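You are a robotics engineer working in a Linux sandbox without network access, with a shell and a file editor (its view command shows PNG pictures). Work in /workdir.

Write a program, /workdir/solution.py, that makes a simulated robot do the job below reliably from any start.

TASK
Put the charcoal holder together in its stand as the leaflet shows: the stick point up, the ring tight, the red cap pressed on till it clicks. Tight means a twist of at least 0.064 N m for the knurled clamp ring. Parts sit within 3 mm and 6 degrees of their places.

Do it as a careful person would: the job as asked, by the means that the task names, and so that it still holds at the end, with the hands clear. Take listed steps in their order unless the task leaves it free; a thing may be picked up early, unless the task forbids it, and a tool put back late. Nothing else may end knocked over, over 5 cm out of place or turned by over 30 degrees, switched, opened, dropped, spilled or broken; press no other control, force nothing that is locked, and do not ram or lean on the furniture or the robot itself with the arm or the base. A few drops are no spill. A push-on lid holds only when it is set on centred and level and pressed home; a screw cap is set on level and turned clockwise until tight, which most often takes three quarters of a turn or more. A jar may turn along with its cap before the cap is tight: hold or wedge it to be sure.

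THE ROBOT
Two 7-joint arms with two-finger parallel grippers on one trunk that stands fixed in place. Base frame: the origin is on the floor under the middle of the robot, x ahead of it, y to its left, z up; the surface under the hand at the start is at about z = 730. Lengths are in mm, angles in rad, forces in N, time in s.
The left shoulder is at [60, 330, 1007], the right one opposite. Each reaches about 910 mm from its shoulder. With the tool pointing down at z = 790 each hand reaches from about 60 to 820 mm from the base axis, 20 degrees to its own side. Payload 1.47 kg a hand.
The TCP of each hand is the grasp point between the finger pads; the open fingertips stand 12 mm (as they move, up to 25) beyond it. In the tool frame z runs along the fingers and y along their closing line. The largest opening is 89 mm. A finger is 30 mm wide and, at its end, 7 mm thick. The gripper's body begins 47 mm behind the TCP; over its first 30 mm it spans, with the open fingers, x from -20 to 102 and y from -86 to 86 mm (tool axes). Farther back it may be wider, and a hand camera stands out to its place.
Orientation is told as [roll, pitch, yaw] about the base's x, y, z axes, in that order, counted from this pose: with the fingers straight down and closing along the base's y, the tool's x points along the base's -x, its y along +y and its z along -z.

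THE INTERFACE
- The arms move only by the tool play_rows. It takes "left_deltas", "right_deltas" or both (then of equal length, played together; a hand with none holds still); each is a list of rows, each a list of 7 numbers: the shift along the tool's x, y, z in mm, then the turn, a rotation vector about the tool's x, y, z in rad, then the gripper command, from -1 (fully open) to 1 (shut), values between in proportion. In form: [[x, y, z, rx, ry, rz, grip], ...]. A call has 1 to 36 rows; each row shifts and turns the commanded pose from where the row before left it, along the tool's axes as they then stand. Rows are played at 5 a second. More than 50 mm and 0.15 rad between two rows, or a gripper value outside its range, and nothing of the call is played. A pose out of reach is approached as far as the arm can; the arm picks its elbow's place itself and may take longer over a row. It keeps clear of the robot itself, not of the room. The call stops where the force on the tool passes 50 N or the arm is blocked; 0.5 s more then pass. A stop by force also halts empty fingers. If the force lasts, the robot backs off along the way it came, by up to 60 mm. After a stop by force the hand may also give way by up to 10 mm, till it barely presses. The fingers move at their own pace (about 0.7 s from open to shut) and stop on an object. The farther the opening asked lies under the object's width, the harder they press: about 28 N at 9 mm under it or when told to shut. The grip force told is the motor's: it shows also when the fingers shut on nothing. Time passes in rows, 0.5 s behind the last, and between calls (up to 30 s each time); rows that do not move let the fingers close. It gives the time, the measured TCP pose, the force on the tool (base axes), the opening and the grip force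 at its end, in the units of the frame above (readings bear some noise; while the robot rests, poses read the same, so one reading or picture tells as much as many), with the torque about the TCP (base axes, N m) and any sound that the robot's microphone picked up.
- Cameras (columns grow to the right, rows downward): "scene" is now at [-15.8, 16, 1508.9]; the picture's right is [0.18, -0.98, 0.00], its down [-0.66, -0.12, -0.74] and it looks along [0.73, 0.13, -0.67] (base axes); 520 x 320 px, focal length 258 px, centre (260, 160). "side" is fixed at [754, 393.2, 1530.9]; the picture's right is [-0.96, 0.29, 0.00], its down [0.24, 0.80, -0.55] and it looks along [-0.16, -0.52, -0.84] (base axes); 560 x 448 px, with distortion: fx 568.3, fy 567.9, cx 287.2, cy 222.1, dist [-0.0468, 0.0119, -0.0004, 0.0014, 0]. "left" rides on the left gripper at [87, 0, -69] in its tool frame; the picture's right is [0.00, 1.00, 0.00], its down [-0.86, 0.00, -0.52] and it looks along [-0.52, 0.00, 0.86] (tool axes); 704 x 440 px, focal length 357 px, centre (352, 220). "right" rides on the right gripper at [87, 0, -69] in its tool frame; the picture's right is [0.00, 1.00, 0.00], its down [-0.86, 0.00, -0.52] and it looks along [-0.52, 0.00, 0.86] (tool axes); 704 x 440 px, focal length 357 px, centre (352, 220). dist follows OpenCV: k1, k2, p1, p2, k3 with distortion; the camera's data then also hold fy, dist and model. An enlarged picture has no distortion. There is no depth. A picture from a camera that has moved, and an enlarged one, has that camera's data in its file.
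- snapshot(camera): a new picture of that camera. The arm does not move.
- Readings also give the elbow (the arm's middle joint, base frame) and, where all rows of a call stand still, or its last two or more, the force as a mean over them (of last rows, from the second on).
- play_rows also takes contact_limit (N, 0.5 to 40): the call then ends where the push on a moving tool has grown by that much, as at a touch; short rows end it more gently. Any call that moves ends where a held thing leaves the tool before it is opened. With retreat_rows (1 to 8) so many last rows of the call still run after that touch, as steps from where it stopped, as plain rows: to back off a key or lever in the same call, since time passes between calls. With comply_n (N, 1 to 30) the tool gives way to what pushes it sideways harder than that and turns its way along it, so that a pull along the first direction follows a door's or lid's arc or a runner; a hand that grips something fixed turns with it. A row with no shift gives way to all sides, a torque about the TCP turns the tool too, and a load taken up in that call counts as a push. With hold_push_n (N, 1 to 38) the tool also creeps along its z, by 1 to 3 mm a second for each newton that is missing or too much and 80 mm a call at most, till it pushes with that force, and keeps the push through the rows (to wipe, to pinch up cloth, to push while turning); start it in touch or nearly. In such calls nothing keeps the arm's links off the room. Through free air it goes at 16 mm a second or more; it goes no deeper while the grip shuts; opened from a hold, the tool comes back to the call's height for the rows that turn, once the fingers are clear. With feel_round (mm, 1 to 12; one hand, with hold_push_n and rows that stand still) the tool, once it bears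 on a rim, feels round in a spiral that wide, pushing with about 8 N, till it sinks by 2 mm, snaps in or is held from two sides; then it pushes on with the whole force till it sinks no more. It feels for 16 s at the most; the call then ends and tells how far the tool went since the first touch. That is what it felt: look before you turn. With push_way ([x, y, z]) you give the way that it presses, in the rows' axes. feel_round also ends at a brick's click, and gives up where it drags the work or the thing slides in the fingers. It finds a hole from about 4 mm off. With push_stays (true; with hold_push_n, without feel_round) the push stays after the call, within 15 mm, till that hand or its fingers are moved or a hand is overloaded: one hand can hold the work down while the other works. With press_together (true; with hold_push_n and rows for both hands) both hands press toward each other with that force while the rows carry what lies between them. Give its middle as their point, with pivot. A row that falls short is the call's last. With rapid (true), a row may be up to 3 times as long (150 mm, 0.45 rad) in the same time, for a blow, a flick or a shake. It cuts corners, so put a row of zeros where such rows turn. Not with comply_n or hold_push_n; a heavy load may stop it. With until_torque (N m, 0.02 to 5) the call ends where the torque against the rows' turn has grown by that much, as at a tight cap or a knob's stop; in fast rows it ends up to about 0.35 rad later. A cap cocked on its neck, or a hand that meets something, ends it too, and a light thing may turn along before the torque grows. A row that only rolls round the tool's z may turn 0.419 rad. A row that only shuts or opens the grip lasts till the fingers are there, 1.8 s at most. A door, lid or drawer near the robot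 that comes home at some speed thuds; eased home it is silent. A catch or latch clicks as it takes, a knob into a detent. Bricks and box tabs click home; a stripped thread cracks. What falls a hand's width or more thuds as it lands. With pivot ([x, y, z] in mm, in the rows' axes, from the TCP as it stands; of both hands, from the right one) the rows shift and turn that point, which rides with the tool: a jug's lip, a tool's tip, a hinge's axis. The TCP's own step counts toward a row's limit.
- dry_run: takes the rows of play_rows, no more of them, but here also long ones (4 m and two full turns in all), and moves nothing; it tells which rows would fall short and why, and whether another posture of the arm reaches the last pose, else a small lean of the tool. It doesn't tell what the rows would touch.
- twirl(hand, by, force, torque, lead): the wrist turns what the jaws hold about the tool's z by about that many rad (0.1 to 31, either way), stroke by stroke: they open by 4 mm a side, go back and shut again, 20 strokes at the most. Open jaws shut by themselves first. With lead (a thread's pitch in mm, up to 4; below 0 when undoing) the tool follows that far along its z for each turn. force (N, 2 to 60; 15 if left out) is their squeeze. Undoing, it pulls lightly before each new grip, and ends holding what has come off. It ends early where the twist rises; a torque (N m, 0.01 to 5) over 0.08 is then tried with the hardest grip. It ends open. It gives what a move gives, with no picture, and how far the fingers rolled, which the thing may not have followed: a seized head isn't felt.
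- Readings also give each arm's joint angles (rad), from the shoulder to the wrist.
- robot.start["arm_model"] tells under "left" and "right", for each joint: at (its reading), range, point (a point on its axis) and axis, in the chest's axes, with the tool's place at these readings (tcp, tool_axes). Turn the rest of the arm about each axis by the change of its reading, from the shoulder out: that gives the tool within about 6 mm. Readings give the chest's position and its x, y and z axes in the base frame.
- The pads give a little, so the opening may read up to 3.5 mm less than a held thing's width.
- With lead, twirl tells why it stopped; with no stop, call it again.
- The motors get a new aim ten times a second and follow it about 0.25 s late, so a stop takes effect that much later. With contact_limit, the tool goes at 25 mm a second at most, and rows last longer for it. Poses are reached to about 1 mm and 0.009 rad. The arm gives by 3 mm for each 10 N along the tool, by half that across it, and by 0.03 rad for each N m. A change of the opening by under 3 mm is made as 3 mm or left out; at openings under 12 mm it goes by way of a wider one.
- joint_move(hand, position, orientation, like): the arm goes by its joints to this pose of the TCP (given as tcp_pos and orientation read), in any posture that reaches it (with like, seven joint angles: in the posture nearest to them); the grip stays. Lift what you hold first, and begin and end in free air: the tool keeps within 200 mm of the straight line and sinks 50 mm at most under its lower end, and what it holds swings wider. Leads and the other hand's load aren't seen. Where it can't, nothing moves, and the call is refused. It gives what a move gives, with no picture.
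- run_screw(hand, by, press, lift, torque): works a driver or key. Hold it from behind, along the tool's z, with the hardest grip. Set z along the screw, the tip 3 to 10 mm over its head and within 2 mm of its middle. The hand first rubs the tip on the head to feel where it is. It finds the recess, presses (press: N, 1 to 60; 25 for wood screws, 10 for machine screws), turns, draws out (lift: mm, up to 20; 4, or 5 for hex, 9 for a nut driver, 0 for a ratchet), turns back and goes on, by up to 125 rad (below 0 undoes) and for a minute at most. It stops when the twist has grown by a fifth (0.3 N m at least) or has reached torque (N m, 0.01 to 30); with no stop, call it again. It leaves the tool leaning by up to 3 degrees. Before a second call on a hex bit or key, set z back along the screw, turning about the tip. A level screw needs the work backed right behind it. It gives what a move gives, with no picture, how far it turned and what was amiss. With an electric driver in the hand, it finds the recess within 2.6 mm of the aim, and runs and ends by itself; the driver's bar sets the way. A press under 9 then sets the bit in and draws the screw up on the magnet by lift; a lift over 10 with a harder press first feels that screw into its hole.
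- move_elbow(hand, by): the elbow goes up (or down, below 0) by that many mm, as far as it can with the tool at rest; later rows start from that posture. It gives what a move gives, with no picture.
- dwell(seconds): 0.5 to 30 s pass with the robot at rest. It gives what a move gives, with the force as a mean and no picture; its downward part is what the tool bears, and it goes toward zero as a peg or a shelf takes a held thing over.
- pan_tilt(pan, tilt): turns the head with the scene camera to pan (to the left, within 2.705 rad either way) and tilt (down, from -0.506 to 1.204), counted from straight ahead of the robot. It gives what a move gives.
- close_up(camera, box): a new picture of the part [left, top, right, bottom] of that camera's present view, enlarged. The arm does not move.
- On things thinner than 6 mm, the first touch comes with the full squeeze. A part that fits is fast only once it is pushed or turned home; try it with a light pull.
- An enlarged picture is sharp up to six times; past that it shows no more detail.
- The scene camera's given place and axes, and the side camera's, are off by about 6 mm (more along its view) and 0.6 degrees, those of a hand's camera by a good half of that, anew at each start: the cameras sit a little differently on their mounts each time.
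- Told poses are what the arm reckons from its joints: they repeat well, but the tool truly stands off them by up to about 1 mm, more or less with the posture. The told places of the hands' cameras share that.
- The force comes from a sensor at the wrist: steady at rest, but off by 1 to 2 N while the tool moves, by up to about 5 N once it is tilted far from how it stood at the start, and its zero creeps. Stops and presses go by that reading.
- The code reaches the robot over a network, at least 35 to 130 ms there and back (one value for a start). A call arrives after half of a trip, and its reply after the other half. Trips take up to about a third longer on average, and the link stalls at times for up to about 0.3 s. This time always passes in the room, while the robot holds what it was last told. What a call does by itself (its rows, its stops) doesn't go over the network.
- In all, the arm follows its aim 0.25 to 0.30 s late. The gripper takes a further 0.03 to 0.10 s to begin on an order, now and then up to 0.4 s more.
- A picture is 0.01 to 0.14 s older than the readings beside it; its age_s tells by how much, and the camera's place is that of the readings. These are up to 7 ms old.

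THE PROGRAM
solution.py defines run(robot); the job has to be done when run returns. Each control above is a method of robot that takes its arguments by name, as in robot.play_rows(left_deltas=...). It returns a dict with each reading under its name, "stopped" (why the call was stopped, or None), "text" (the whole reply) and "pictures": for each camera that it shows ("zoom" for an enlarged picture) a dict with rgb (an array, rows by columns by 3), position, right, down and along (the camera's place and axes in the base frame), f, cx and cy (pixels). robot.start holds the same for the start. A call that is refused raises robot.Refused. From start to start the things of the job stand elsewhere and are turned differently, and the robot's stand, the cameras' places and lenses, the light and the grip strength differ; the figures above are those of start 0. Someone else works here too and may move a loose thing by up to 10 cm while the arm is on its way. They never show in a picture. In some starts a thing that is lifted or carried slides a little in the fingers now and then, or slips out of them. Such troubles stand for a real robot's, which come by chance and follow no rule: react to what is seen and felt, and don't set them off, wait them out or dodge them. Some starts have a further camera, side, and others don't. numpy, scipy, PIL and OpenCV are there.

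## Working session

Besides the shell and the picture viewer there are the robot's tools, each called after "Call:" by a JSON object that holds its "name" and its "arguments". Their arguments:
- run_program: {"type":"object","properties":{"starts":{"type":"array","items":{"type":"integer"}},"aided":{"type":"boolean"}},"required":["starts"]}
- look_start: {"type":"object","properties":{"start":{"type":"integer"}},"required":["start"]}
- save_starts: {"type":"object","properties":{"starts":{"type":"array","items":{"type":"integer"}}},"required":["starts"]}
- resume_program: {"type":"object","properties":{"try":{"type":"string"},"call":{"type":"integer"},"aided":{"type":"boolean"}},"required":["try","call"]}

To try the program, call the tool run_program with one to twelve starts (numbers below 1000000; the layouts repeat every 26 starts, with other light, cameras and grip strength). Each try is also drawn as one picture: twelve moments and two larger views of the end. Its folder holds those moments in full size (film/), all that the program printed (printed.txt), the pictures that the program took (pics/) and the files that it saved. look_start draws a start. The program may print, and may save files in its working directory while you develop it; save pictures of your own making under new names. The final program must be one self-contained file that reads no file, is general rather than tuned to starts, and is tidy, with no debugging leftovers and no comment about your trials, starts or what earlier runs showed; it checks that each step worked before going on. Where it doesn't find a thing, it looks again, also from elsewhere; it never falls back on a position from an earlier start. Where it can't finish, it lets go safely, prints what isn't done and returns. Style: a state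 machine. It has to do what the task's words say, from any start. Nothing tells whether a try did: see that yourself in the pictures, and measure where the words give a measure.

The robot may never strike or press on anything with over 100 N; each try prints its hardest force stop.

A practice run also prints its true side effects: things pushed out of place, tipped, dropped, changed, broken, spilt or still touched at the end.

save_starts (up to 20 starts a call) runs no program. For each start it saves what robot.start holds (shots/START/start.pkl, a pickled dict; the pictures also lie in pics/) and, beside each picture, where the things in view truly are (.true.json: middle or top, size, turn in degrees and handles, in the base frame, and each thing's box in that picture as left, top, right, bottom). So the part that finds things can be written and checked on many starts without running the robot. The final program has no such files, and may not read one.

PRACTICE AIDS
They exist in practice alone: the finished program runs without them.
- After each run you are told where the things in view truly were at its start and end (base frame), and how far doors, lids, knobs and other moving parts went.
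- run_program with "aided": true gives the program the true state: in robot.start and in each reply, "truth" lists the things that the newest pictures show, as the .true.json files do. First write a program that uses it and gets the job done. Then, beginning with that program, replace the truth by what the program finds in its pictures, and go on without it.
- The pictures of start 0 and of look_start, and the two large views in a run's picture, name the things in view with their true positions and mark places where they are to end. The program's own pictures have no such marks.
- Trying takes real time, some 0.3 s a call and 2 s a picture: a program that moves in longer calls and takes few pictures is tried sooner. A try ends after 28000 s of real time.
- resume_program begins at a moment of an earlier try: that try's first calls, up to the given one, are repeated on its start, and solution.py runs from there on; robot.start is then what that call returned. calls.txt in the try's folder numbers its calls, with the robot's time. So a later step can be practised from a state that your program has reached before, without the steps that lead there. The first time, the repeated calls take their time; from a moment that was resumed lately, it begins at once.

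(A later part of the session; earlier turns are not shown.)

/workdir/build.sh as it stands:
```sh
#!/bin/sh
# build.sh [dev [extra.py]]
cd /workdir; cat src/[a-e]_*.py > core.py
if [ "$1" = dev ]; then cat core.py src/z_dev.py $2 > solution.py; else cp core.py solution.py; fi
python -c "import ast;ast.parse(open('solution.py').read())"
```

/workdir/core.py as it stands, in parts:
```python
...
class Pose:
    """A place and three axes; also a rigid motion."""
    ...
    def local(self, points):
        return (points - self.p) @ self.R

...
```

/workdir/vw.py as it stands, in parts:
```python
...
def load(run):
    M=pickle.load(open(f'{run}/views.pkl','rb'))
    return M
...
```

```bash
cd /workdir && cat src/e_job.py
```

```text
# --------------------------------------------------------------------------- the state machine

class State(enum.Enum):
    PREPARE = enum.auto()    # measure where the hand cameras sit
    SURVEY = enum.auto()     # find the things from high up
    APPROACH = enum.auto()   # come down over the next part, looking at it on the way
    GRASP = enum.auto()      # take it and lift it
    CARRY = enum.auto()      # bring it before the holder
    AIM = enum.auto()        # measure it in the fingers, and the place that it goes to
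    INSERT = enum.auto()     # feel it into place and let go
    CHECK = enum.auto()      # see that it sits as it should
    TIGHTEN = enum.auto()    # screw the ring tight
    PRESS = enum.auto()      # press the cap till it clicks
    CLEAR = enum.auto()      # put down what is held, and take the hands away
    END = enum.auto()


LOOKOUTS = [(580, 0), (660, 140), (660, -140), (440, 0), (540, 330), (540, -330)]
PROBES = [(0, 0), (1.3, 0), (-1.3, 0), (0, 1.3), (0, -1.3), (2.6, 0), (-2.6, 0)]
TILTS = (0, 0.2, 0.35, 0.5, 0.65)
MOST_VISITS = 15
FITS = 0.38
TIGHT_TORQUE = 0.1
STROKE = 1.0
HARDEST_PRESS = 47


class Job:
    """Each state is the method of its name, which gives the next state."""

    def __init__(self, robot):
        self.link = Link(robot)
        self.arms = [Arm(self.link, side) for side in ("left", "right")]
        self.scene = Scene()
        self.finished = []
        self.plan = self.taken_at = self.goal = self.trouble = None
        self.failed_looks = 0
        self.screwed, self.twist_felt = 0.0, False

    def run(self):
        state, visits = State.PREPARE, Counter()
        while state is not State.END:
            visits[state, self.part] += 1
            if visits[state, self.part] > MOST_VISITS:
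                state = self.give_up(f"'{state.name.lower()}' keeps failing for the {self.part}")
            try:
                state = getattr(self, state.name.lower())()
            except self.link.robot.Refused as refusal:
                state = State.END if state is State.CLEAR else self.give_up(f"refused: {refusal}")
        missing = [part.step for name, part in PARTS.items() if name not in self.finished]
        if missing:
            print(f"Not done: {'; '.join(missing)} ({self.trouble}).")
        else:
            print("Done: the holder is put together, the ring tight, the cap clicked on.")

    # ---- helpers

    @property
    def part(self):
        """The part that is being worked on."""
        return next((name for name in PARTS if name not in self.finished), "cap")

    def give_up(self, trouble):
        self.trouble = trouble
        return State.CLEAR

    def again(self, trouble, state=State.SURVEY):
        print(f"{self.part}: {trouble}")
        return state

    def holds(self):
        return self.taken_at is not None and self.arm.opening > 4

    def safe_height(self):
        """A height of the TCP at which the hand, with what it holds, is clear of all things."""
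        if not self.scene.bodies:
            return self.arm.pose.p[2]
        return self.scene.top() + (120 if self.holds() else 80)

    def go(self, arm, pose):
        """Takes a hand over the things to the pose, and the other one out of its way."""
        self.arm.rise(self.safe_height())
        if arm is not self.arm:
            self.arm.travel(self.arm.home)
            self.arm = arm
        return arm.travel(pose)

    def lost(self):
        self.taken_at = None
        self.scene.bodies.pop(self.part, None)
        self.arm.open(2 * SHAPES[self.part].radius + 12)
        self.arm.rise(self.safe_height())
        self.arm.rest(4)
        return self.again("it has left the fingers")

    def let_go(self):
        self.arm.open(self.arm.opening + 18)
        self.taken_at = None
        self.arm.shift(15 * UP, 5)

    def find_loose(self, view, name):
        """The part as it stands or lies in the wide view; the next one is confirmed enlarged."""
        for lying in (False, True):
            guesses = self.scene.hunt(view, name, lying)
            if guesses and name != self.part:
                return guesses[0]
            for _ in range(2):
                if not guesses:
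                    break
                close = self.arm.zoom(guesses[0].skin, 12)
                here = [np.linalg.norm(guess.middle - guesses[0].middle) < 12 for guess in guesses]
                fits = [self.scene.refit([close], name, guess, 4)
                        for guess in itertools.compress(guesses, here)]
                body, quality = max(fits, key=lambda fit: fit[1])
                if quality > FITS and close.shows(body.skin).mean() > 0.7:
                    return body
                guesses = [guess for guess, near in zip(guesses, here) if not near]
        return None

    def find_holder(self, view):
        """Finds the stand in a wide view, and with it the parts that are in it."""
        stand = find_stand(view)
        if stand and self.scene.built:
            self.scene.move_holder(Pose(stand.pose.p - self.scene.bodies["stand"].pose.p))
        elif stand:
            self.scene.bodies["stand"] = stand
        return stand is not None

    def sight_holder(self, name):
        """Measures where that piece of the holder is now; tells whether it was seen."""
        guess = self.scene.bodies[name]
        close = self.arm.zoom(guess.skin[guess.skin[:, 2] > guess.skin[:, 2].max() - 12], 10)
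        hiding = [body for body in self.scene.holder() if body is not guess]
        spin = 0.3 if guess.shape.hexagonal else 0
        turns = HEX_TURNS if guess.shape.hexagonal else [0 * UP]
        body, quality = locate([close], guess, (6, 6, 0), (3, 3, 0, 0, 0, spin), hiding,
                               turns=turns)
        if quality > FITS:
            self.scene.move_holder(Pose(body.pose.p - guess.pose.p))
            self.scene.bodies[name] = body
        return quality > FITS

    def sight_held(self):
        """The held part's pose, or None if it is not seen between the fingers."""
        tool = self.arm.pose
        guess = Body(SHAPES[self.part], tool @ self.plan.hold)
        close = self.arm.zoom(np.vstack([guess.skin, guess.skin - 12 * UP]), 6)
        axes = frame(guess.pose.axis, tool.axis)
        spin = 0.05 if guess.shape.hexagonal else 0
        steady = locate([close], guess, (1.5, 1, 0), (1, 1, 1, 0.003, 0.02, spin), axes=axes)
        doubt, swings = (3, 1, 4, 0.003, 0.05, spin), np.outer((0, -0.12, 0.12), axes[:, 1])
        rough = [locate([close], guess.shifted(slide * axes[:, 2]), (6, 0, 4), doubt, axes=axes,
                        turns=swings)[0] for slide in (-24, -16, -8, 0, 8)]
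        slid = max((locate([close], body, (1, 0.5, 1), doubt, axes=axes) for body in rough),
                   key=lambda fit: fit[1])
        body, quality = slid if slid[1] > steady[1] + 0.08 else steady
        return body.pose if quality > FITS else None

    def come_over(self, opening, swing):
        """Brings a hand over the part in the holder, as steep as it can be while it turns by
        `swing` to either side, and measures the part; tells whether that went well."""
        body = self.scene.bodies[self.part]
        above = body.pose.world((body.shape.height + 60) * UP)
        for tilt, arm in itertools.product(TILTS, self.arms):
            poses = [Pose(above, attitude(arm.azimuth(above) + off, tilt))
                     for off in (0, -swing, swing)]
            if all(arm.chain.solve(pose) is not None for pose in poses):
                if not self.go(arm, poses[0]):
                    return False
                arm.open(opening)
                arm.rest()
                return self.sight_holder(self.part)
        return False

    def twirl_ring(self, by, torque):
        """Screws with the wrist; gives the turn made, and whether the twist rose to tight."""
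        turned, stopped = 0.0, None
        for _ in range(4):
            if stopped or turned > abs(by) - 1:
                break
            reply = self.link.call("twirl", hand=self.arm.side, by=by - math.copysign(turned, by),
                                   force=15, lead=math.copysign(1, by), torque=torque)
            turned += abs(reply["fingers rolled"])
            stopped = reply["stopped"]
        self.arm.aim = self.arm.pose
        return turned, "torque" in (stopped or "")

    def stroke_ring(self, by, torque):
        """Does the same with a leaning hand, which goes round the ring in short strokes."""
        arm, middle, way = self.arm, self.arm.aim, math.copysign(1, by)
        start, end = (middle.turned(side * way * STROKE / 2 * UP, middle.p) for side in (1, -1))
        turned, stops = 0.0, 0
        while turned < abs(by) and stops < 2:
            arm.move(start)
            arm.open(0)
            stops = 0 if arm.move(end, until_torque=1.3 * torque) else stops + 1
            turned += abs(math.remainder(heading(start.axis) - heading(arm.pose.axis), math.tau))
            arm.open(38)
        return turned, stops == 2

    def clicked(self):
        return any("snap" in sound or "click" in sound for sound in self.link.sounds)

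    # ---- states

    def prepare(self):
        for arm in self.arms:
            arm.open(FULL_OPENING)
            for shift in ((0, 0, 0), (-100, 0, 0), (-60, 120 * arm.chain.sign, -40)):
                mount = arm.travel(arm.home.shifted(shift)) and measure_mount(arm.snapshot())
                if mount:
                    arm.mount = mount
                    break
            else:
                return self.give_up(f"the {arm.side} camera does not show its fingers")
        return State.SURVEY

    def survey(self):
        scene = self.scene
        if self.failed_looks >= len(LOOKOUTS):
            return self.give_up(f"the {self.part}, the stand or the board is nowhere to be seen")
        x, y = LOOKOUTS[self.failed_looks]
        self.failed_looks += 1
        arm = self.arm if y == 0 or self.holds() else self.arms[y < 0]
        if not self.go(arm, Pose((x, y, 1010), attitude(0, 0.55))):
            return State.SURVEY
        if self.holds():
            return State.CARRY if self.find_holder(arm.look()) else State.SURVEY
        self.taken_at = None
        arm.open(FULL_OPENING)
        view = arm.look()
        board = find_board(view)
        if board:
            scene.bodies["board"] = board
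        if scene.free_to is None or x >= LOOKOUTS[0][0]:
            scene.free_to = free_depth(view) or scene.free_to
        self.find_holder(view)
        if not {"stand", "board"} <= scene.bodies.keys():
            return self.again("the stand or the board is not in sight")
        if self.part in scene.built:
            return State.CHECK
        known = {name: scene.bodies.pop(name, None) for name in PARTS if name not in scene.built}
        for name, before in known.items():
            body = self.find_loose(view, name)
            if not body and name != self.part and before and not view.shows(before.skin).all():
                body = before
            if body:
                scene.bodies[name] = body
        if self.part not in scene.bodies:
            return self.again("not in sight", State.CHECK if self.goal else State.SURVEY)
        return State.APPROACH

    def approach(self):
        scene, name = self.scene, self.part
        if name not in scene.bodies:
            return State.SURVEY
        self.plan = plan = plan_grasp(scene, name, sorted(self.arms, key=lambda arm: arm is not self.arm))
        if plan is None:
            return self.give_up(f"no hand can get at the {name} as it lies")
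        body = scene.bodies[name]
        tool = body.pose @ plan.hold.inverse()
        if not self.go(plan.arm, tool.shifted((self.safe_height() - tool.p[2]) * UP)):
            return self.again("the way to it is barred")
        self.arm.open(plan.opening)
        for window in (7, 3):
            self.arm.rest()
            body, quality = scene.refit([self.arm.zoom(body.skin, window + 4)], name, body, window)
            if quality < FITS:
                return self.again("it is not where it was")
            scene.bodies[name] = body
            tool = body.pose @ plan.hold.inverse()
            above = (body.skin[:, 2].max() + 10 - lowest_finger(tool, plan.opening)) * UP
            if not self.arm.move(tool.shifted(above), 10, contact_limit=6):
                return self.again("the hand met something")
        self.failed_looks = 0
        return State.GRASP

    def grasp(self):
        arm, plan, body = self.arm, self.plan, self.scene.bodies[self.part]
        tool = body.pose @ plan.hold.inverse()
        if body.upright:
            arm.move(tool, 5, contact_limit=5)
        elif arm.move(tool.shifted(4 * UP), 4, contact_limit=4):
            if not arm.shift(-6 * UP, 0.7, contact_limit=2):
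                arm.shift(1.2 * UP)
        if arm.pose.p[2] > tool.p[2] + 4:
            return self.again("the fingers met something")
        arm.open(0)
        if abs(arm.opening - 2 * body.shape.radius) > 4.5:
            return self.lost()
        self.taken_at = arm.pose
        self.link.sounds.clear()
        held = arm.pose.local(body.pose.p) - Y * (arm.pose.local(body.middle) @ Y)
        self.plan = plan._replace(hold=Pose(held, plan.hold.R))
        if self.part in self.scene.built:
            self.scene.built.remove(self.part)
        arm.shift(20 * UP, 5)
        return State.CARRY

    def carry(self):
        scene, name, arm, hold = self.scene, self.part, self.arm, self.plan.hold
        if not self.holds():
            return self.lost()
        _, place = best_placing(scene, name, arm, hold)
        if place is None:
            return self.give_up(f"the holder is out of reach with the {name}")
        held = Body(SHAPES[name], arm.pose @ hold)
        height = scene.top(name) + 20
        ahead = unit(place.axis * (1, 1, 0))
        before = place.shifted(-50 * ahead)
        if place.axis[2] > -0.4:
            before = before.shifted(65 * arm.chain.sign * np.cross(ahead, UP))
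        swing = 0 if held.upright else 50
        foot = (before @ hold).p[2]
        free = arm.rise(arm.pose.p[2] + height + swing - held.skin[:, 2].min())
        free = free and arm.travel(before.shifted((height + swing - foot) * UP))
        free = free and arm.move(before.shifted((TABLE + PARTS[name].entry + 20 - foot) * UP), 10,
                                 contact_limit=5)
        arm.rest()
        if not self.holds():
            return self.lost()
        return State.AIM if free else self.again("stopped on the way", State.CARRY)

    def aim(self):
        scene, name, arm = self.scene, self.part, self.arm
        held = self.sight_held()
        if held:
            self.plan = self.plan._replace(hold=arm.pose.inverse() @ held)
        else:
            print(f"{name}: not made out in the fingers, going by feel")
            held = arm.pose @ self.plan.hold
        if not self.sight_holder(PARTS[name].base):
            return self.again("the holder is not where it was")
        seat = scene.seated(name).pose
        axes = frame(UP, held.R @ X)
        if SHAPES[name].hexagonal:
            axes = turn(math.remainder(heading(seat.R @ X) - heading(axes @ X), SIXTH) * UP) @ axes
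        self.goal = Pose(seat.p, axes)
        self.failed_looks = 0
        return State.INSERT

    def insert(self):
        name, arm, hold = self.part, self.arm, self.plan.hold
        part, home = PARTS[name], self.goal @ hold.inverse()
        lift = max(-3, TABLE + part.mouth + 3 - lowest_finger(home, arm.opening))
        hover = part.entry + 4 - part.seat
        ahead = frame(UP, home.axis)

        def over_seat():
            return arm.pose.world(hold.p)[2] - self.goal.p[2]

        arm.move(home.shifted(max(over_seat(), hover + 10) * UP), 20)
        for probe in PROBES:
            arm.settle(home.shifted(ahead @ (*probe, 0) + hover * UP), hold.p, contact_limit=4)
            for limit in (3, 5, 8):
                arm.shift((lift - over_seat()) * UP, 1.2, contact_limit=limit)
                if not self.holds():
                    return self.lost()
                if over_seat() < max(lift, 0) + 3.5:
                    self.let_go()
                    self.scene.bodies[name] = self.scene.seated(name)
                    return State.CHECK
                print("  blocked", name, probe, limit, round(over_seat() - hover + 4, 1))
                if over_seat() > part.entry - part.seat - 1:
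                    break
            arm.shift(max(0, hover - over_seat()) * UP, 3)
        return self.again("it does not go in", State.CARRY)

    def check(self):
        scene, name = self.scene, self.part
        guess = scene.seated(name)
        top = guess.pose.world(guess.shape.height * UP)
        views = []
        for back in (0, 90):
            for arm in sorted(self.arms, key=lambda arm: arm is not self.arm):
                axes = attitude(arm.azimuth(top), 0.6)
                pose = Pose(top + 75 * UP - back * unit(axes[:, 2] * (1, 1, 0)), axes)
                if arm.chain.solve(pose) is not None and self.go(arm, pose):
                    arm.open(60)
                    arm.rest()
                    views.append(arm.zoom(np.vstack([guess.skin, top + 15 * UP]), 6))
                    break
        if name in scene.built:
            scene.built.remove(name)
        turns = HEX_TURNS if guess.shape.hexagonal else [0 * UP]
        body, quality = locate(views, guess.shifted(7 * UP), (4, 4, 12), (2, 2, 3, 0.01, 0.01, 0.1),
                               scene.holder(), turns=turns)
        proud = body.pose.p[2] - guess.pose.p[2]
        if quality < FITS or proud < -6:
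            scene.bodies.pop(name, None)
            return self.again("not seen in the holder")
        scene.bodies[name] = body
        self.failed_looks = 0
        if proud > 3:
            return self.again("it stands too high", State.APPROACH)
        scene.move_holder(Pose((body.pose.p - guess.pose.p) * (1, 1, 0)))
        scene.built.append(name)
        if name == "ring" and not (self.twist_felt and (self.screwed > 12 or proud < -1.8)):
            return State.TIGHTEN
        if name == "cap" and not self.clicked():
            return State.PRESS
        self.finished.append(name)
        self.goal = None
        return State.CLEAR if name == "cap" else State.APPROACH

    def tighten(self):
        if not self.come_over(44, STROKE / 2):
            return self.again("it is not where it was")
        arm, ring = self.arm, self.scene.bodies["ring"]
        tool = Pose(ring.pose.p + 30 * UP, arm.aim.R)
        arm.move(tool.shifted(40 * UP), 10)
        if not arm.settle(tool, np.zeros(3), contact_limit=5):
            return self.again("the fingers met something", State.CHECK)
        screw = self.twirl_ring if tool.axis[2] < -0.999 else self.stroke_ring
        if self.twist_felt:
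            print("ring: it jams before the end of its thread, and is turned back")
            screw(-self.screwed - 2, 1.3 * TIGHT_TORQUE)
            self.screwed, self.twist_felt = 0.0, False
        else:
            turned, self.twist_felt = screw(26.0, TIGHT_TORQUE)
            self.screwed += turned
            print("  screwed", turned, self.twist_felt)
        arm.open(44)
        return State.CHECK

    def press(self):
        if not self.come_over(44, 0):
            return self.again("it is not where it was")
        arm, cap = self.arm, self.scene.bodies["cap"]
        arm.open(0)
        point = np.array([0 if arm.aim.axis[2] < -0.999 else -14, 0, fingertip(0)])
        top = cap.pose.world(cap.shape.height * UP)
        arm.settle(Pose(top + 5 * UP - arm.aim.R @ point, arm.aim.R), point, contact_limit=5)
        unloaded = arm.rest()[2]
        arm.shift(-10 * UP, 1, contact_limit=3)
        steps = 0
        while (not self.clicked() and steps < 50
               and arm.reading("ft_force")[2] - unloaded < HARDEST_PRESS):
            drift = (top - arm.pose.world(point)) * (1, 1, 0)
            arm.push(0.25 * drift - 1.5 * UP)
            steps += 1
        print("  press", steps, self.link.sounds, arm.reading("ft_force"))
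        arm.push(5 * UP, rows=2 + steps // 3)
        return State.CHECK

    def clear(self):
        arm = self.arm
        if self.holds():
            self.go(arm, self.taken_at.shifted((self.safe_height() - self.taken_at.p[2]) * UP))
            arm.move(self.taken_at, 4, contact_limit=3)
            self.let_go()
        self.go(arm, arm.home)
        return State.END


def run(robot):
    Job(robot).run()
```

```bash
cd /workdir && cat src/z_dev.py vw.py x_collect.py t15.py; ls runs
```

```text
# ======================= development harness (not part of the final program)
import sys, pickle, time, traceback, contextlib
np.set_printoptions(precision=1, suppress=True, linewidth=200)
DEV = dict(drop=None)
class Rec:
    def __init__(s, robot):
        s._r=robot; s.start=robot.start; s.Refused=robot.Refused; s.truth={}; s.log=open('log.txt','w'); s.n=0; s.last=dict(robot.start); s.note(robot.start); s.hook=None
    def note(s,r):
        for t in r.get('truth',[]) or []: s.truth[t['name'].split()[-1]]=t
    def __getattr__(s,name):
        f=getattr(s._r,name)
        def call(**k):
            if s.hook: k=s.hook(name,k) or k
            r=f(**k); s.n+=1; s.note(r); s.last.update(r)
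            h=k.get('hand') or k.get('camera') or ('left' if 'left_deltas' in k else 'right' if 'right_deltas' in k else None)
            o=f"{s.n} {name} "+' '.join(f"{a}={len(b) if 'deltas' in a else b}" for a,b in k.items() if a not in('like','position','orientation'))
            if h and h+'_tcp_pos' in r: o+=f" -> {r[h+'_tcp_pos']} F{r[h+'_ft_force']} T{r[h+'_wrist_torque']} w{r[h+'_width']}/{r[h+'_grip_force']} q{np.array(r[h+'_joint angles'])} t{r['time_s']}"
            if r.get('stopped') or r.get('heard'): o+=f" STOP {r.get('stopped')} HEARD {r.get('heard')}"
            if 'out of reach' in r.get('text',''): o+=' OUT-OF-REACH'
            print(o,file=s.log,flush=True); return r
        return call
class Tee:
    def __init__(s,*f): s.f=f
    def write(s,t):
        for f in s.f: f.write(t)
    def flush(s): pass
def run(robot):
    rec=Rec(robot); fits=[]; g=globals(); loc=g['locate']; t0=time.time()
    def logged(views,guess,window,doubt,hiding=(),*a,**k):
        b,q=loc(views,guess,window,doubt,hiding,*a,**k)
        if views and views[0].f>400:
            n=[m for m in SHAPES if SHAPES[m] is b.shape][0]; t=rec.truth.get(n)
            print(f"   FIT {n} q={q:.2f} moved={b.pose.p-guess.pose.p} mid={b.middle} tilt={math.degrees(math.acos(min(1,b.pose.axis[2]))):.1f}",
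                  f"err={b.middle-t['centre']} true_tilt={t['tilt']}" if t else '',file=rec.log)
            for v in views:
                im=v.rgb.copy()
                for x,y in v.project(v.outline(b,hiding,1.5).points): cv2.circle(im,(int(x*16),int(y*16)),16,(0,255,255),-1,cv2.LINE_AA,4)
                cv2.putText(im,f"{rec.n} {job.now} {n} {q:.2f}",(4,24),0,0.8,(255,255,0),2); fits.append(cv2.resize(im,None,fx=.5,fy=.5,interpolation=cv2.INTER_AREA))
        return b,q
    g['locate']=logged
    metas=[]; av=Arm.view
    def view(arm,picture):
        v=av(arm,picture)
        if picture is not robot.start['pictures'][arm.side]:
            metas.append(dict(n=rec.n,state=job.now,part=job.part,side=arm.side,f=v.f,centre=v.centre,cam=(v.camera.p,v.camera.R),tool=(arm.pose.p,arm.pose.R),opening=arm.opening,truth={k:dict(t) for k,t in rec.truth.items()},
                 built=list(job.scene.built),free_to=job.scene.free_to,hold=job.plan and (job.plan.hold.p,job.plan.hold.R),bodies={k:(b.pose.p,b.pose.R) for k,b in job.scene.bodies.items()},png=cv2.imencode('.png',picture['rgb'])[1]))
        return v
    Arm.view=view
    job=Job(rec); job.now=''
    for st in State:
        n=st.name.lower()
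        if hasattr(job,n):
            def wrap(f=getattr(job,n),n=n):
                job.now=n; print('==',n,job.part,job.arm.side,round(time.time()-t0),file=rec.log); r=f()
                if n=='approach' and job.plan: p=job.plan; print('   PLAN',p.arm.side,p.opening,'tilt',round(math.acos(-p.place.axis[2]),2),file=rec.log)
                return r
            setattr(job,n,wrap)
    if 'setup' in g: g['setup'](job,rec)
    try:
        with contextlib.redirect_stdout(Tee(sys.stdout,rec.log)): job.run()
    except Exception: traceback.print_exc(file=sys.stdout)
    finally:
        pickle.dump(metas,open('views.pkl','wb')); Arm.view=av; g['locate']=loc; print('real',round(time.time()-t0),'calls',rec.n,'sim',rec.last['time_s'])
        for k in range(0,len(fits),30):
            F=fits[k:k+30]; M=np.zeros((220*((len(F)+4)//5),352*5,3),np.uint8)
            for i,im in enumerate(F): M[i//5*220:i//5*220+im.shape[0],i%5*352:i%5*352+im.shape[1]]=im[:220,:352]
            cv2.imwrite(f'fits{k//30}.jpg',M[...,::-1])
import core as C, pickle, glob, cv2, math, numpy as np
np.set_printoptions(precision=2,suppress=True,linewidth=190)
def load(run):
    M=pickle.load(open(f'{run}/views.pkl','rb'))
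    return M
def view(m):
    rgb=cv2.imdecode(m['png'],1); tool=C.Pose(*m['tool'])
    return C.View(dict(rgb=rgb,f=m['f'],cx=m['centre'][0]+.5,cy=m['centre'][1]+.5),C.Pose(*m['cam']),C.Body(C.fingers(m['opening'],0.7),tool))
def scene(m):
    S=C.Scene(); S.bodies={k:C.Body(C.SHAPES[k],C.Pose(*v)) for k,v in m['bodies'].items() if k in C.SHAPES}; S.built=list(m['built']); S.free_to=m['free_to']; return S
def draw(v,bodies,hiding=(),text=''):
    im=v.rgb.copy()
    for b in bodies:
        for x,y in v.project(v.outline(b,hiding,1.5).points): cv2.circle(im,(int(x*16),int(y*16)),14,(0,255,255),-1,cv2.LINE_AA,4)
    cv2.putText(im,text,(4,24),0,0.8,(255,255,0),2); return im
def sheet(ims,name,cols=3,s=1.0):
    ims=[cv2.resize(i,(int(704*s),int(440*s)),interpolation=cv2.INTER_AREA) for i in ims]
    while len(ims)%cols: ims.append(ims[0]*0)
    cv2.imwrite(name,np.vstack([np.hstack(ims[i:i+cols]) for i in range(0,len(ims),cols)])[...,::-1])

def setup(job,rec):
    import random
    rnd=random.Random(int(abs(rec.start['right_tcp_pos'][1]*1000+rec.start['left_tcp_pos'][0]*10)))
    def go():
        job.prepare(); job.survey()
        for name in ('cap','collet'):
            job.finished=[n for n in PARTS if n!=name]; job.failed_looks=0
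            if name not in job.scene.bodies: continue
            try:
                if job.approach() is not State.GRASP or job.grasp() is not State.CARRY: print(name,'skipped'); continue
            except Exception as e: print(name,repr(e)); continue
            arm=job.arm; job.taken_at=None
            h=max(job.scene.top(name),{'barrel':0,'collet':832,'stick':843,'ring':874,'cap':874}[name])+20-(arm.pose@job.plan.hold).p[2]
            n=math.ceil(h/30); rows=[np.append(h/n*UP@arm.aim.R,(0,0,0))]*n
            side=rnd.random()<0.35
            if side:
                d=(job.scene.bodies['stand'].middle-arm.pose.p)*(1,1,0)-40*X; rows+=[np.append(d/6@arm.aim.R,(0,0,0))]*6; k=n+rnd.randrange(6)
            else: k=rnd.randrange(n)
            rows=rows[:k+2]
            g=1-2*(arm.opening+14)/FULL_OPENING
            r=job.link.call('play_rows',**{arm.side+'_deltas':[[*map(float,x),1.0 if i<k else g] for i,x in enumerate(rows)]}); arm.aim=arm.pose; arm.grip=g
            arm.rest(4); job.now='wide'
            job.go(arm,Pose((580,0,1010),attitude(0,0.55))); arm.open(FULL_OPENING); rec.truth.pop(name,None); v=arm.look()
            t=rec.truth.get(name)
            if t:
                job.now='close'; arm.zoom(np.array([t['centre']])+lattice((1,1,0),1)*SHAPES[name].height/2,12)
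                b=job.scene.bodies['board'].pose.local(np.array(t['centre']))
                print(name,'side' if side else 'up',k,b.round(0),t['tilt'],t['yaw'],t['foot_top_z'],file=rec.log)
            else: print(name,'gone',file=rec.log)
        job.go(job.arm,job.arm.home)
    job.run=go
from vw import *
import sys
ims=[]
for r in sorted(glob.glob(sys.argv[1])):
    for m in load(r):
        if m['state']=='close' and m['truth'][m['part']]['tilt']>2:
            t=m['truth'][m['part']]; ims.append(draw(view(m),[],text=f"{r[-2:]} {m['part']} {t['tilt']}"))
sheet(ims,'o.jpg',5,0.5)
002_start0
003_start0
004_start0
005_start0
006_start0
007_start0
008_start0
009_start0
010_start0
011_start0
012_start0
013_start0
014_start1
014_start2
014_start3
014_start4
014_start5
014_start6
015_start0
016_start10
016_start11
016_start12
016_start26
016_start5
016_start7
016_start8
016_start9
017_start10
017_start11
017_start12
017_start7
017_start8
017_start9
019_start0
019_start1
020_start2
020_start3
021_start10
021_start11
021_start4
021_start5
021_start6
021_start7
021_start8
021_start9
022_start10
022_start11
022_start4
022_start5
022_start6
022_start7
022_start8
022_start9
023_start26
023_start27
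023_start28
023_start29
023_start30
023_start31
023_start32
023_start33
023_start34
023_start35
024_start36
024_start37
024_start38
024_start52
024_start53
024_start54
024_start55
024_start56
024_start57
024_start58
```

```bash
cd /workdir && ./build.sh && python t15.py 'runs/02[34]_*' && cat t11.py && cat t16.py && cat x_tilt.py; python - <<'E'
from vw import *
for r in sorted(glob.glob('runs/02[34]_*')):
    for m in load(r):
        if m['state']=='close':
            t=m['truth'][m['part']]; b=C.Pose(*m['bodies']['board']).local(np.array(t['centre']))
            print(r[-2:],m['part'],b.round(0),t['tilt'],t['yaw'],t['foot_top_z'])
print(t)
E
```

```text
import core as C, pickle, json, math, time, numpy as np
np.set_printoptions(precision=2,suppress=True,linewidth=170)
class R: pass
import glob
def allT(i):
    T=[]
    for k in (i,i+26,i+52):
        for f in glob.glob(f'shots/{k}/pics/*.true.json'):
            t=json.load(open(f)); T+=t['things'] if isinstance(t,dict) else t
    return T
def setup(i):
    r=R(); r.start=pickle.load(open(f'shots/{i}/start.pkl','rb')); T=allT(i)
    T={t['name'].split()[-1]:t for t in T}; S=C.Scene(); L=C.Link(r); arms=[C.Arm(L,s) for s in ('left','right')]
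    for n in C.SHAPES:
        t=T[n]; S.bodies[n]=C.Body(C.SHAPES[n],C.Pose([*t['centre'][:2],t['foot_top_z'][0]],C.turn(math.radians(t['yaw']+90*(n=='board'))*C.UP)))
    S.free_to=min(832,T['board']['centre'][0]+130)
    return S,arms
if __name__=='__main__':
  for i in range(13):
    
    try: S,arms=setup(i)
    except KeyError as e: print(i,e); continue
    o=[]; t=time.time()
    for n in C.PARTS:
        g=C.plan_grasp(S,n,arms)
        if g is None: o.append(n+' NONE')
        else:
            tool=S.bodies[n].pose@g.hold.inverse()
            o.append(f"{n[:3]} {g.arm.side[0]} t{math.acos(-tool.axis[2]):.2f} o{g.opening:.0f} a{C.heading(tool.axis)-g.arm.azimuth(tool.p):+.1f}/{C.heading(g.place.axis)-g.arm.azimuth(g.place.p):+.1f}")
        S.bodies[n]=S.seated(n); S.built.append(n)
    print(i,*o,round(time.time()-t,1),sep=' | ')
from vw import *
for r,part,loc in (('runs/024_start52','cap',(25,65)),('runs/024_start58','cap',(25,65)),('runs/023_start26','ring',(-40,-35))):
    m=[m for m in load(r) if m['state']=='close' and m['part']==part][0]; v=view(m); t=m['truth']['board']
    p=np.array([t['centre'][0]+loc[0],t['centre'][1]+loc[1],748]); res=[]
    for h in range(4,22,2):
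        for rad in (6,6.5,7,7.5,8,8.5):
            b,q=C.locate([v],C.Body(C.Turned([(0,rad,1),(h,rad,1)]),C.Pose(p)),(1.5,1.5,0),(1,1,0,0,0,0)); res.append((round(q,2),h,rad,(b.pose.p-p)[:2].round(1).tolist()))
    print(r,sorted(res)[::-1][:5])

def setup(job,rec):
    global TILTS
    TILTS=(0.35,0.5)
26 barrel [ 6. 12. 64.] 0 -89.0 [748.0, 842.0]
26 stick [25.  6. 46.] 0 -96.0 [734.0, 820.0]
26 ring [-29. -11.  30.] 90 -89.0 [748.0, 774.0]
27 barrel [ 25. -60.  52.] 0 -88.0 [735.0, 829.0]
27 stick [ 22. -43.  22.] 90 132.0 [747.0, 757.0]
27 ring [-39. -36.  34.] 0 -82.0 [748.0, 781.0]
28 barrel [ 13. -54.  57.] 18 -91.0 [738.0, 837.0]
28 stick [24.  5. 46.] 0 -99.0 [734.0, 820.0]
28 ring [-95.  85.  12.] 90 -144.0 [727.0, 760.0]
29 barrel [ 24. -59.  52.] 0 -88.0 [735.0, 829.0]
29 stick [-29. 117.   4.] 90 -107.0 [729.0, 739.0]
29 ring [-41. -34.  34.] 0 -100.0 [748.0, 781.0]
30 barrel [ 26. -59.  51.] 0 -91.0 [735.0, 829.0]
30 stick [ 10. -29.  21.] 90 -23.0 [747.0, 757.0]
30 ring [-39. -33.  33.] 0 -91.0 [748.0, 781.0]
31 barrel [-126.  178.    9.] 90 -69.0 [730.0, 750.0]
31 stick [-96. 147.   3.] 90 4.0 [729.0, 739.0]
31 ring [-41. -33.  33.] 0 -88.0 [748.0, 781.0]
32 barrel [ 25. -60.  53.] 0 -90.0 [735.0, 829.0]
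32 stick [28.  2. 48.] 7 -120.0 [734.0, 820.0]
32 ring [-40. -35.  35.] 0 -87.0 [748.0, 781.0]
33 barrel [ 25. -59.  51.] 0 -90.0 [735.0, 829.0]
33 stick [-385. -397. -727.] 90 -160.0 [-1.0, 9.0]
33 ring [-39. -34.  33.] 0 -91.0 [748.0, 781.0]
34 barrel [ 22. -45.  63.] 0 -89.0 [748.0, 842.0]
34 stick [-12. 137.   2.] 90 -125.0 [730.0, 738.0]
34 ring [-42. -35.  32.] 0 -90.0 [748.0, 781.0]
35 barrel [ 23. -60.  51.] 0 -88.0 [735.0, 829.0]
35 stick [36. -3. 52.] 24 -64.0 [742.0, 825.0]
35 ring [-88. 166.  13.] 90 -159.0 [730.0, 757.0]
36 cap [ 21. 150.  12.] 90 -142.0 [726.0, 756.0]
36 collet [-40.  35.  35.] 0 -97.0 [748.0, 779.0]
37 cap [27. 67. 38.] 0 -90.0 [748.0, 786.0]
37 collet [-39.  37.  35.] 0 -97.0 [748.0, 779.0]
38 cap [26. 66. 37.] 0 -102.0 [748.0, 786.0]
38 collet [-40.  36.  34.] 0 -82.0 [748.0, 779.0]
52 cap [45. 88. 28.] 90 -51.0 [745.0, 773.0]
52 collet [-41.  36.  33.] 0 -94.0 [748.0, 779.0]
53 cap [-12.  84.  29.] 90 -115.0 [745.0, 773.0]
53 collet [-46. 129.   8.] 85 -53.0 [725.0, 750.0]
54 cap [ 56. 131.  11.] 90 -162.0 [726.0, 756.0]
55 cap [25. 64. 37.] 0 -95.0 [748.0, 786.0]
55 collet [-41.  36.  34.] 0 -88.0 [748.0, 779.0]
56 cap [24. 65. 37.] 0 -87.0 [748.0, 786.0]
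56 collet [-170.  204.    8.] 85 -9.0 [725.0, 750.0]
57 cap [ 76. 205.  11.] 90 107.0 [726.0, 756.0]
57 collet [-56. 134.   8.] 85 -152.0 [725.0, 750.0]
58 cap [46. 42. 29.] 90 66.0 [744.0, 774.0]
58 collet [-39.  34.  34.] 0 -79.0 [748.0, 779.0]
{'name': 'brass collet', 'centre': [565.0, -96.0, 764.0], 'size': [16.0, 16.0, 31.0], 'yaw': -79.0, 'tilt': 0, 'foot_top_z': [748.0, 779.0]}
```

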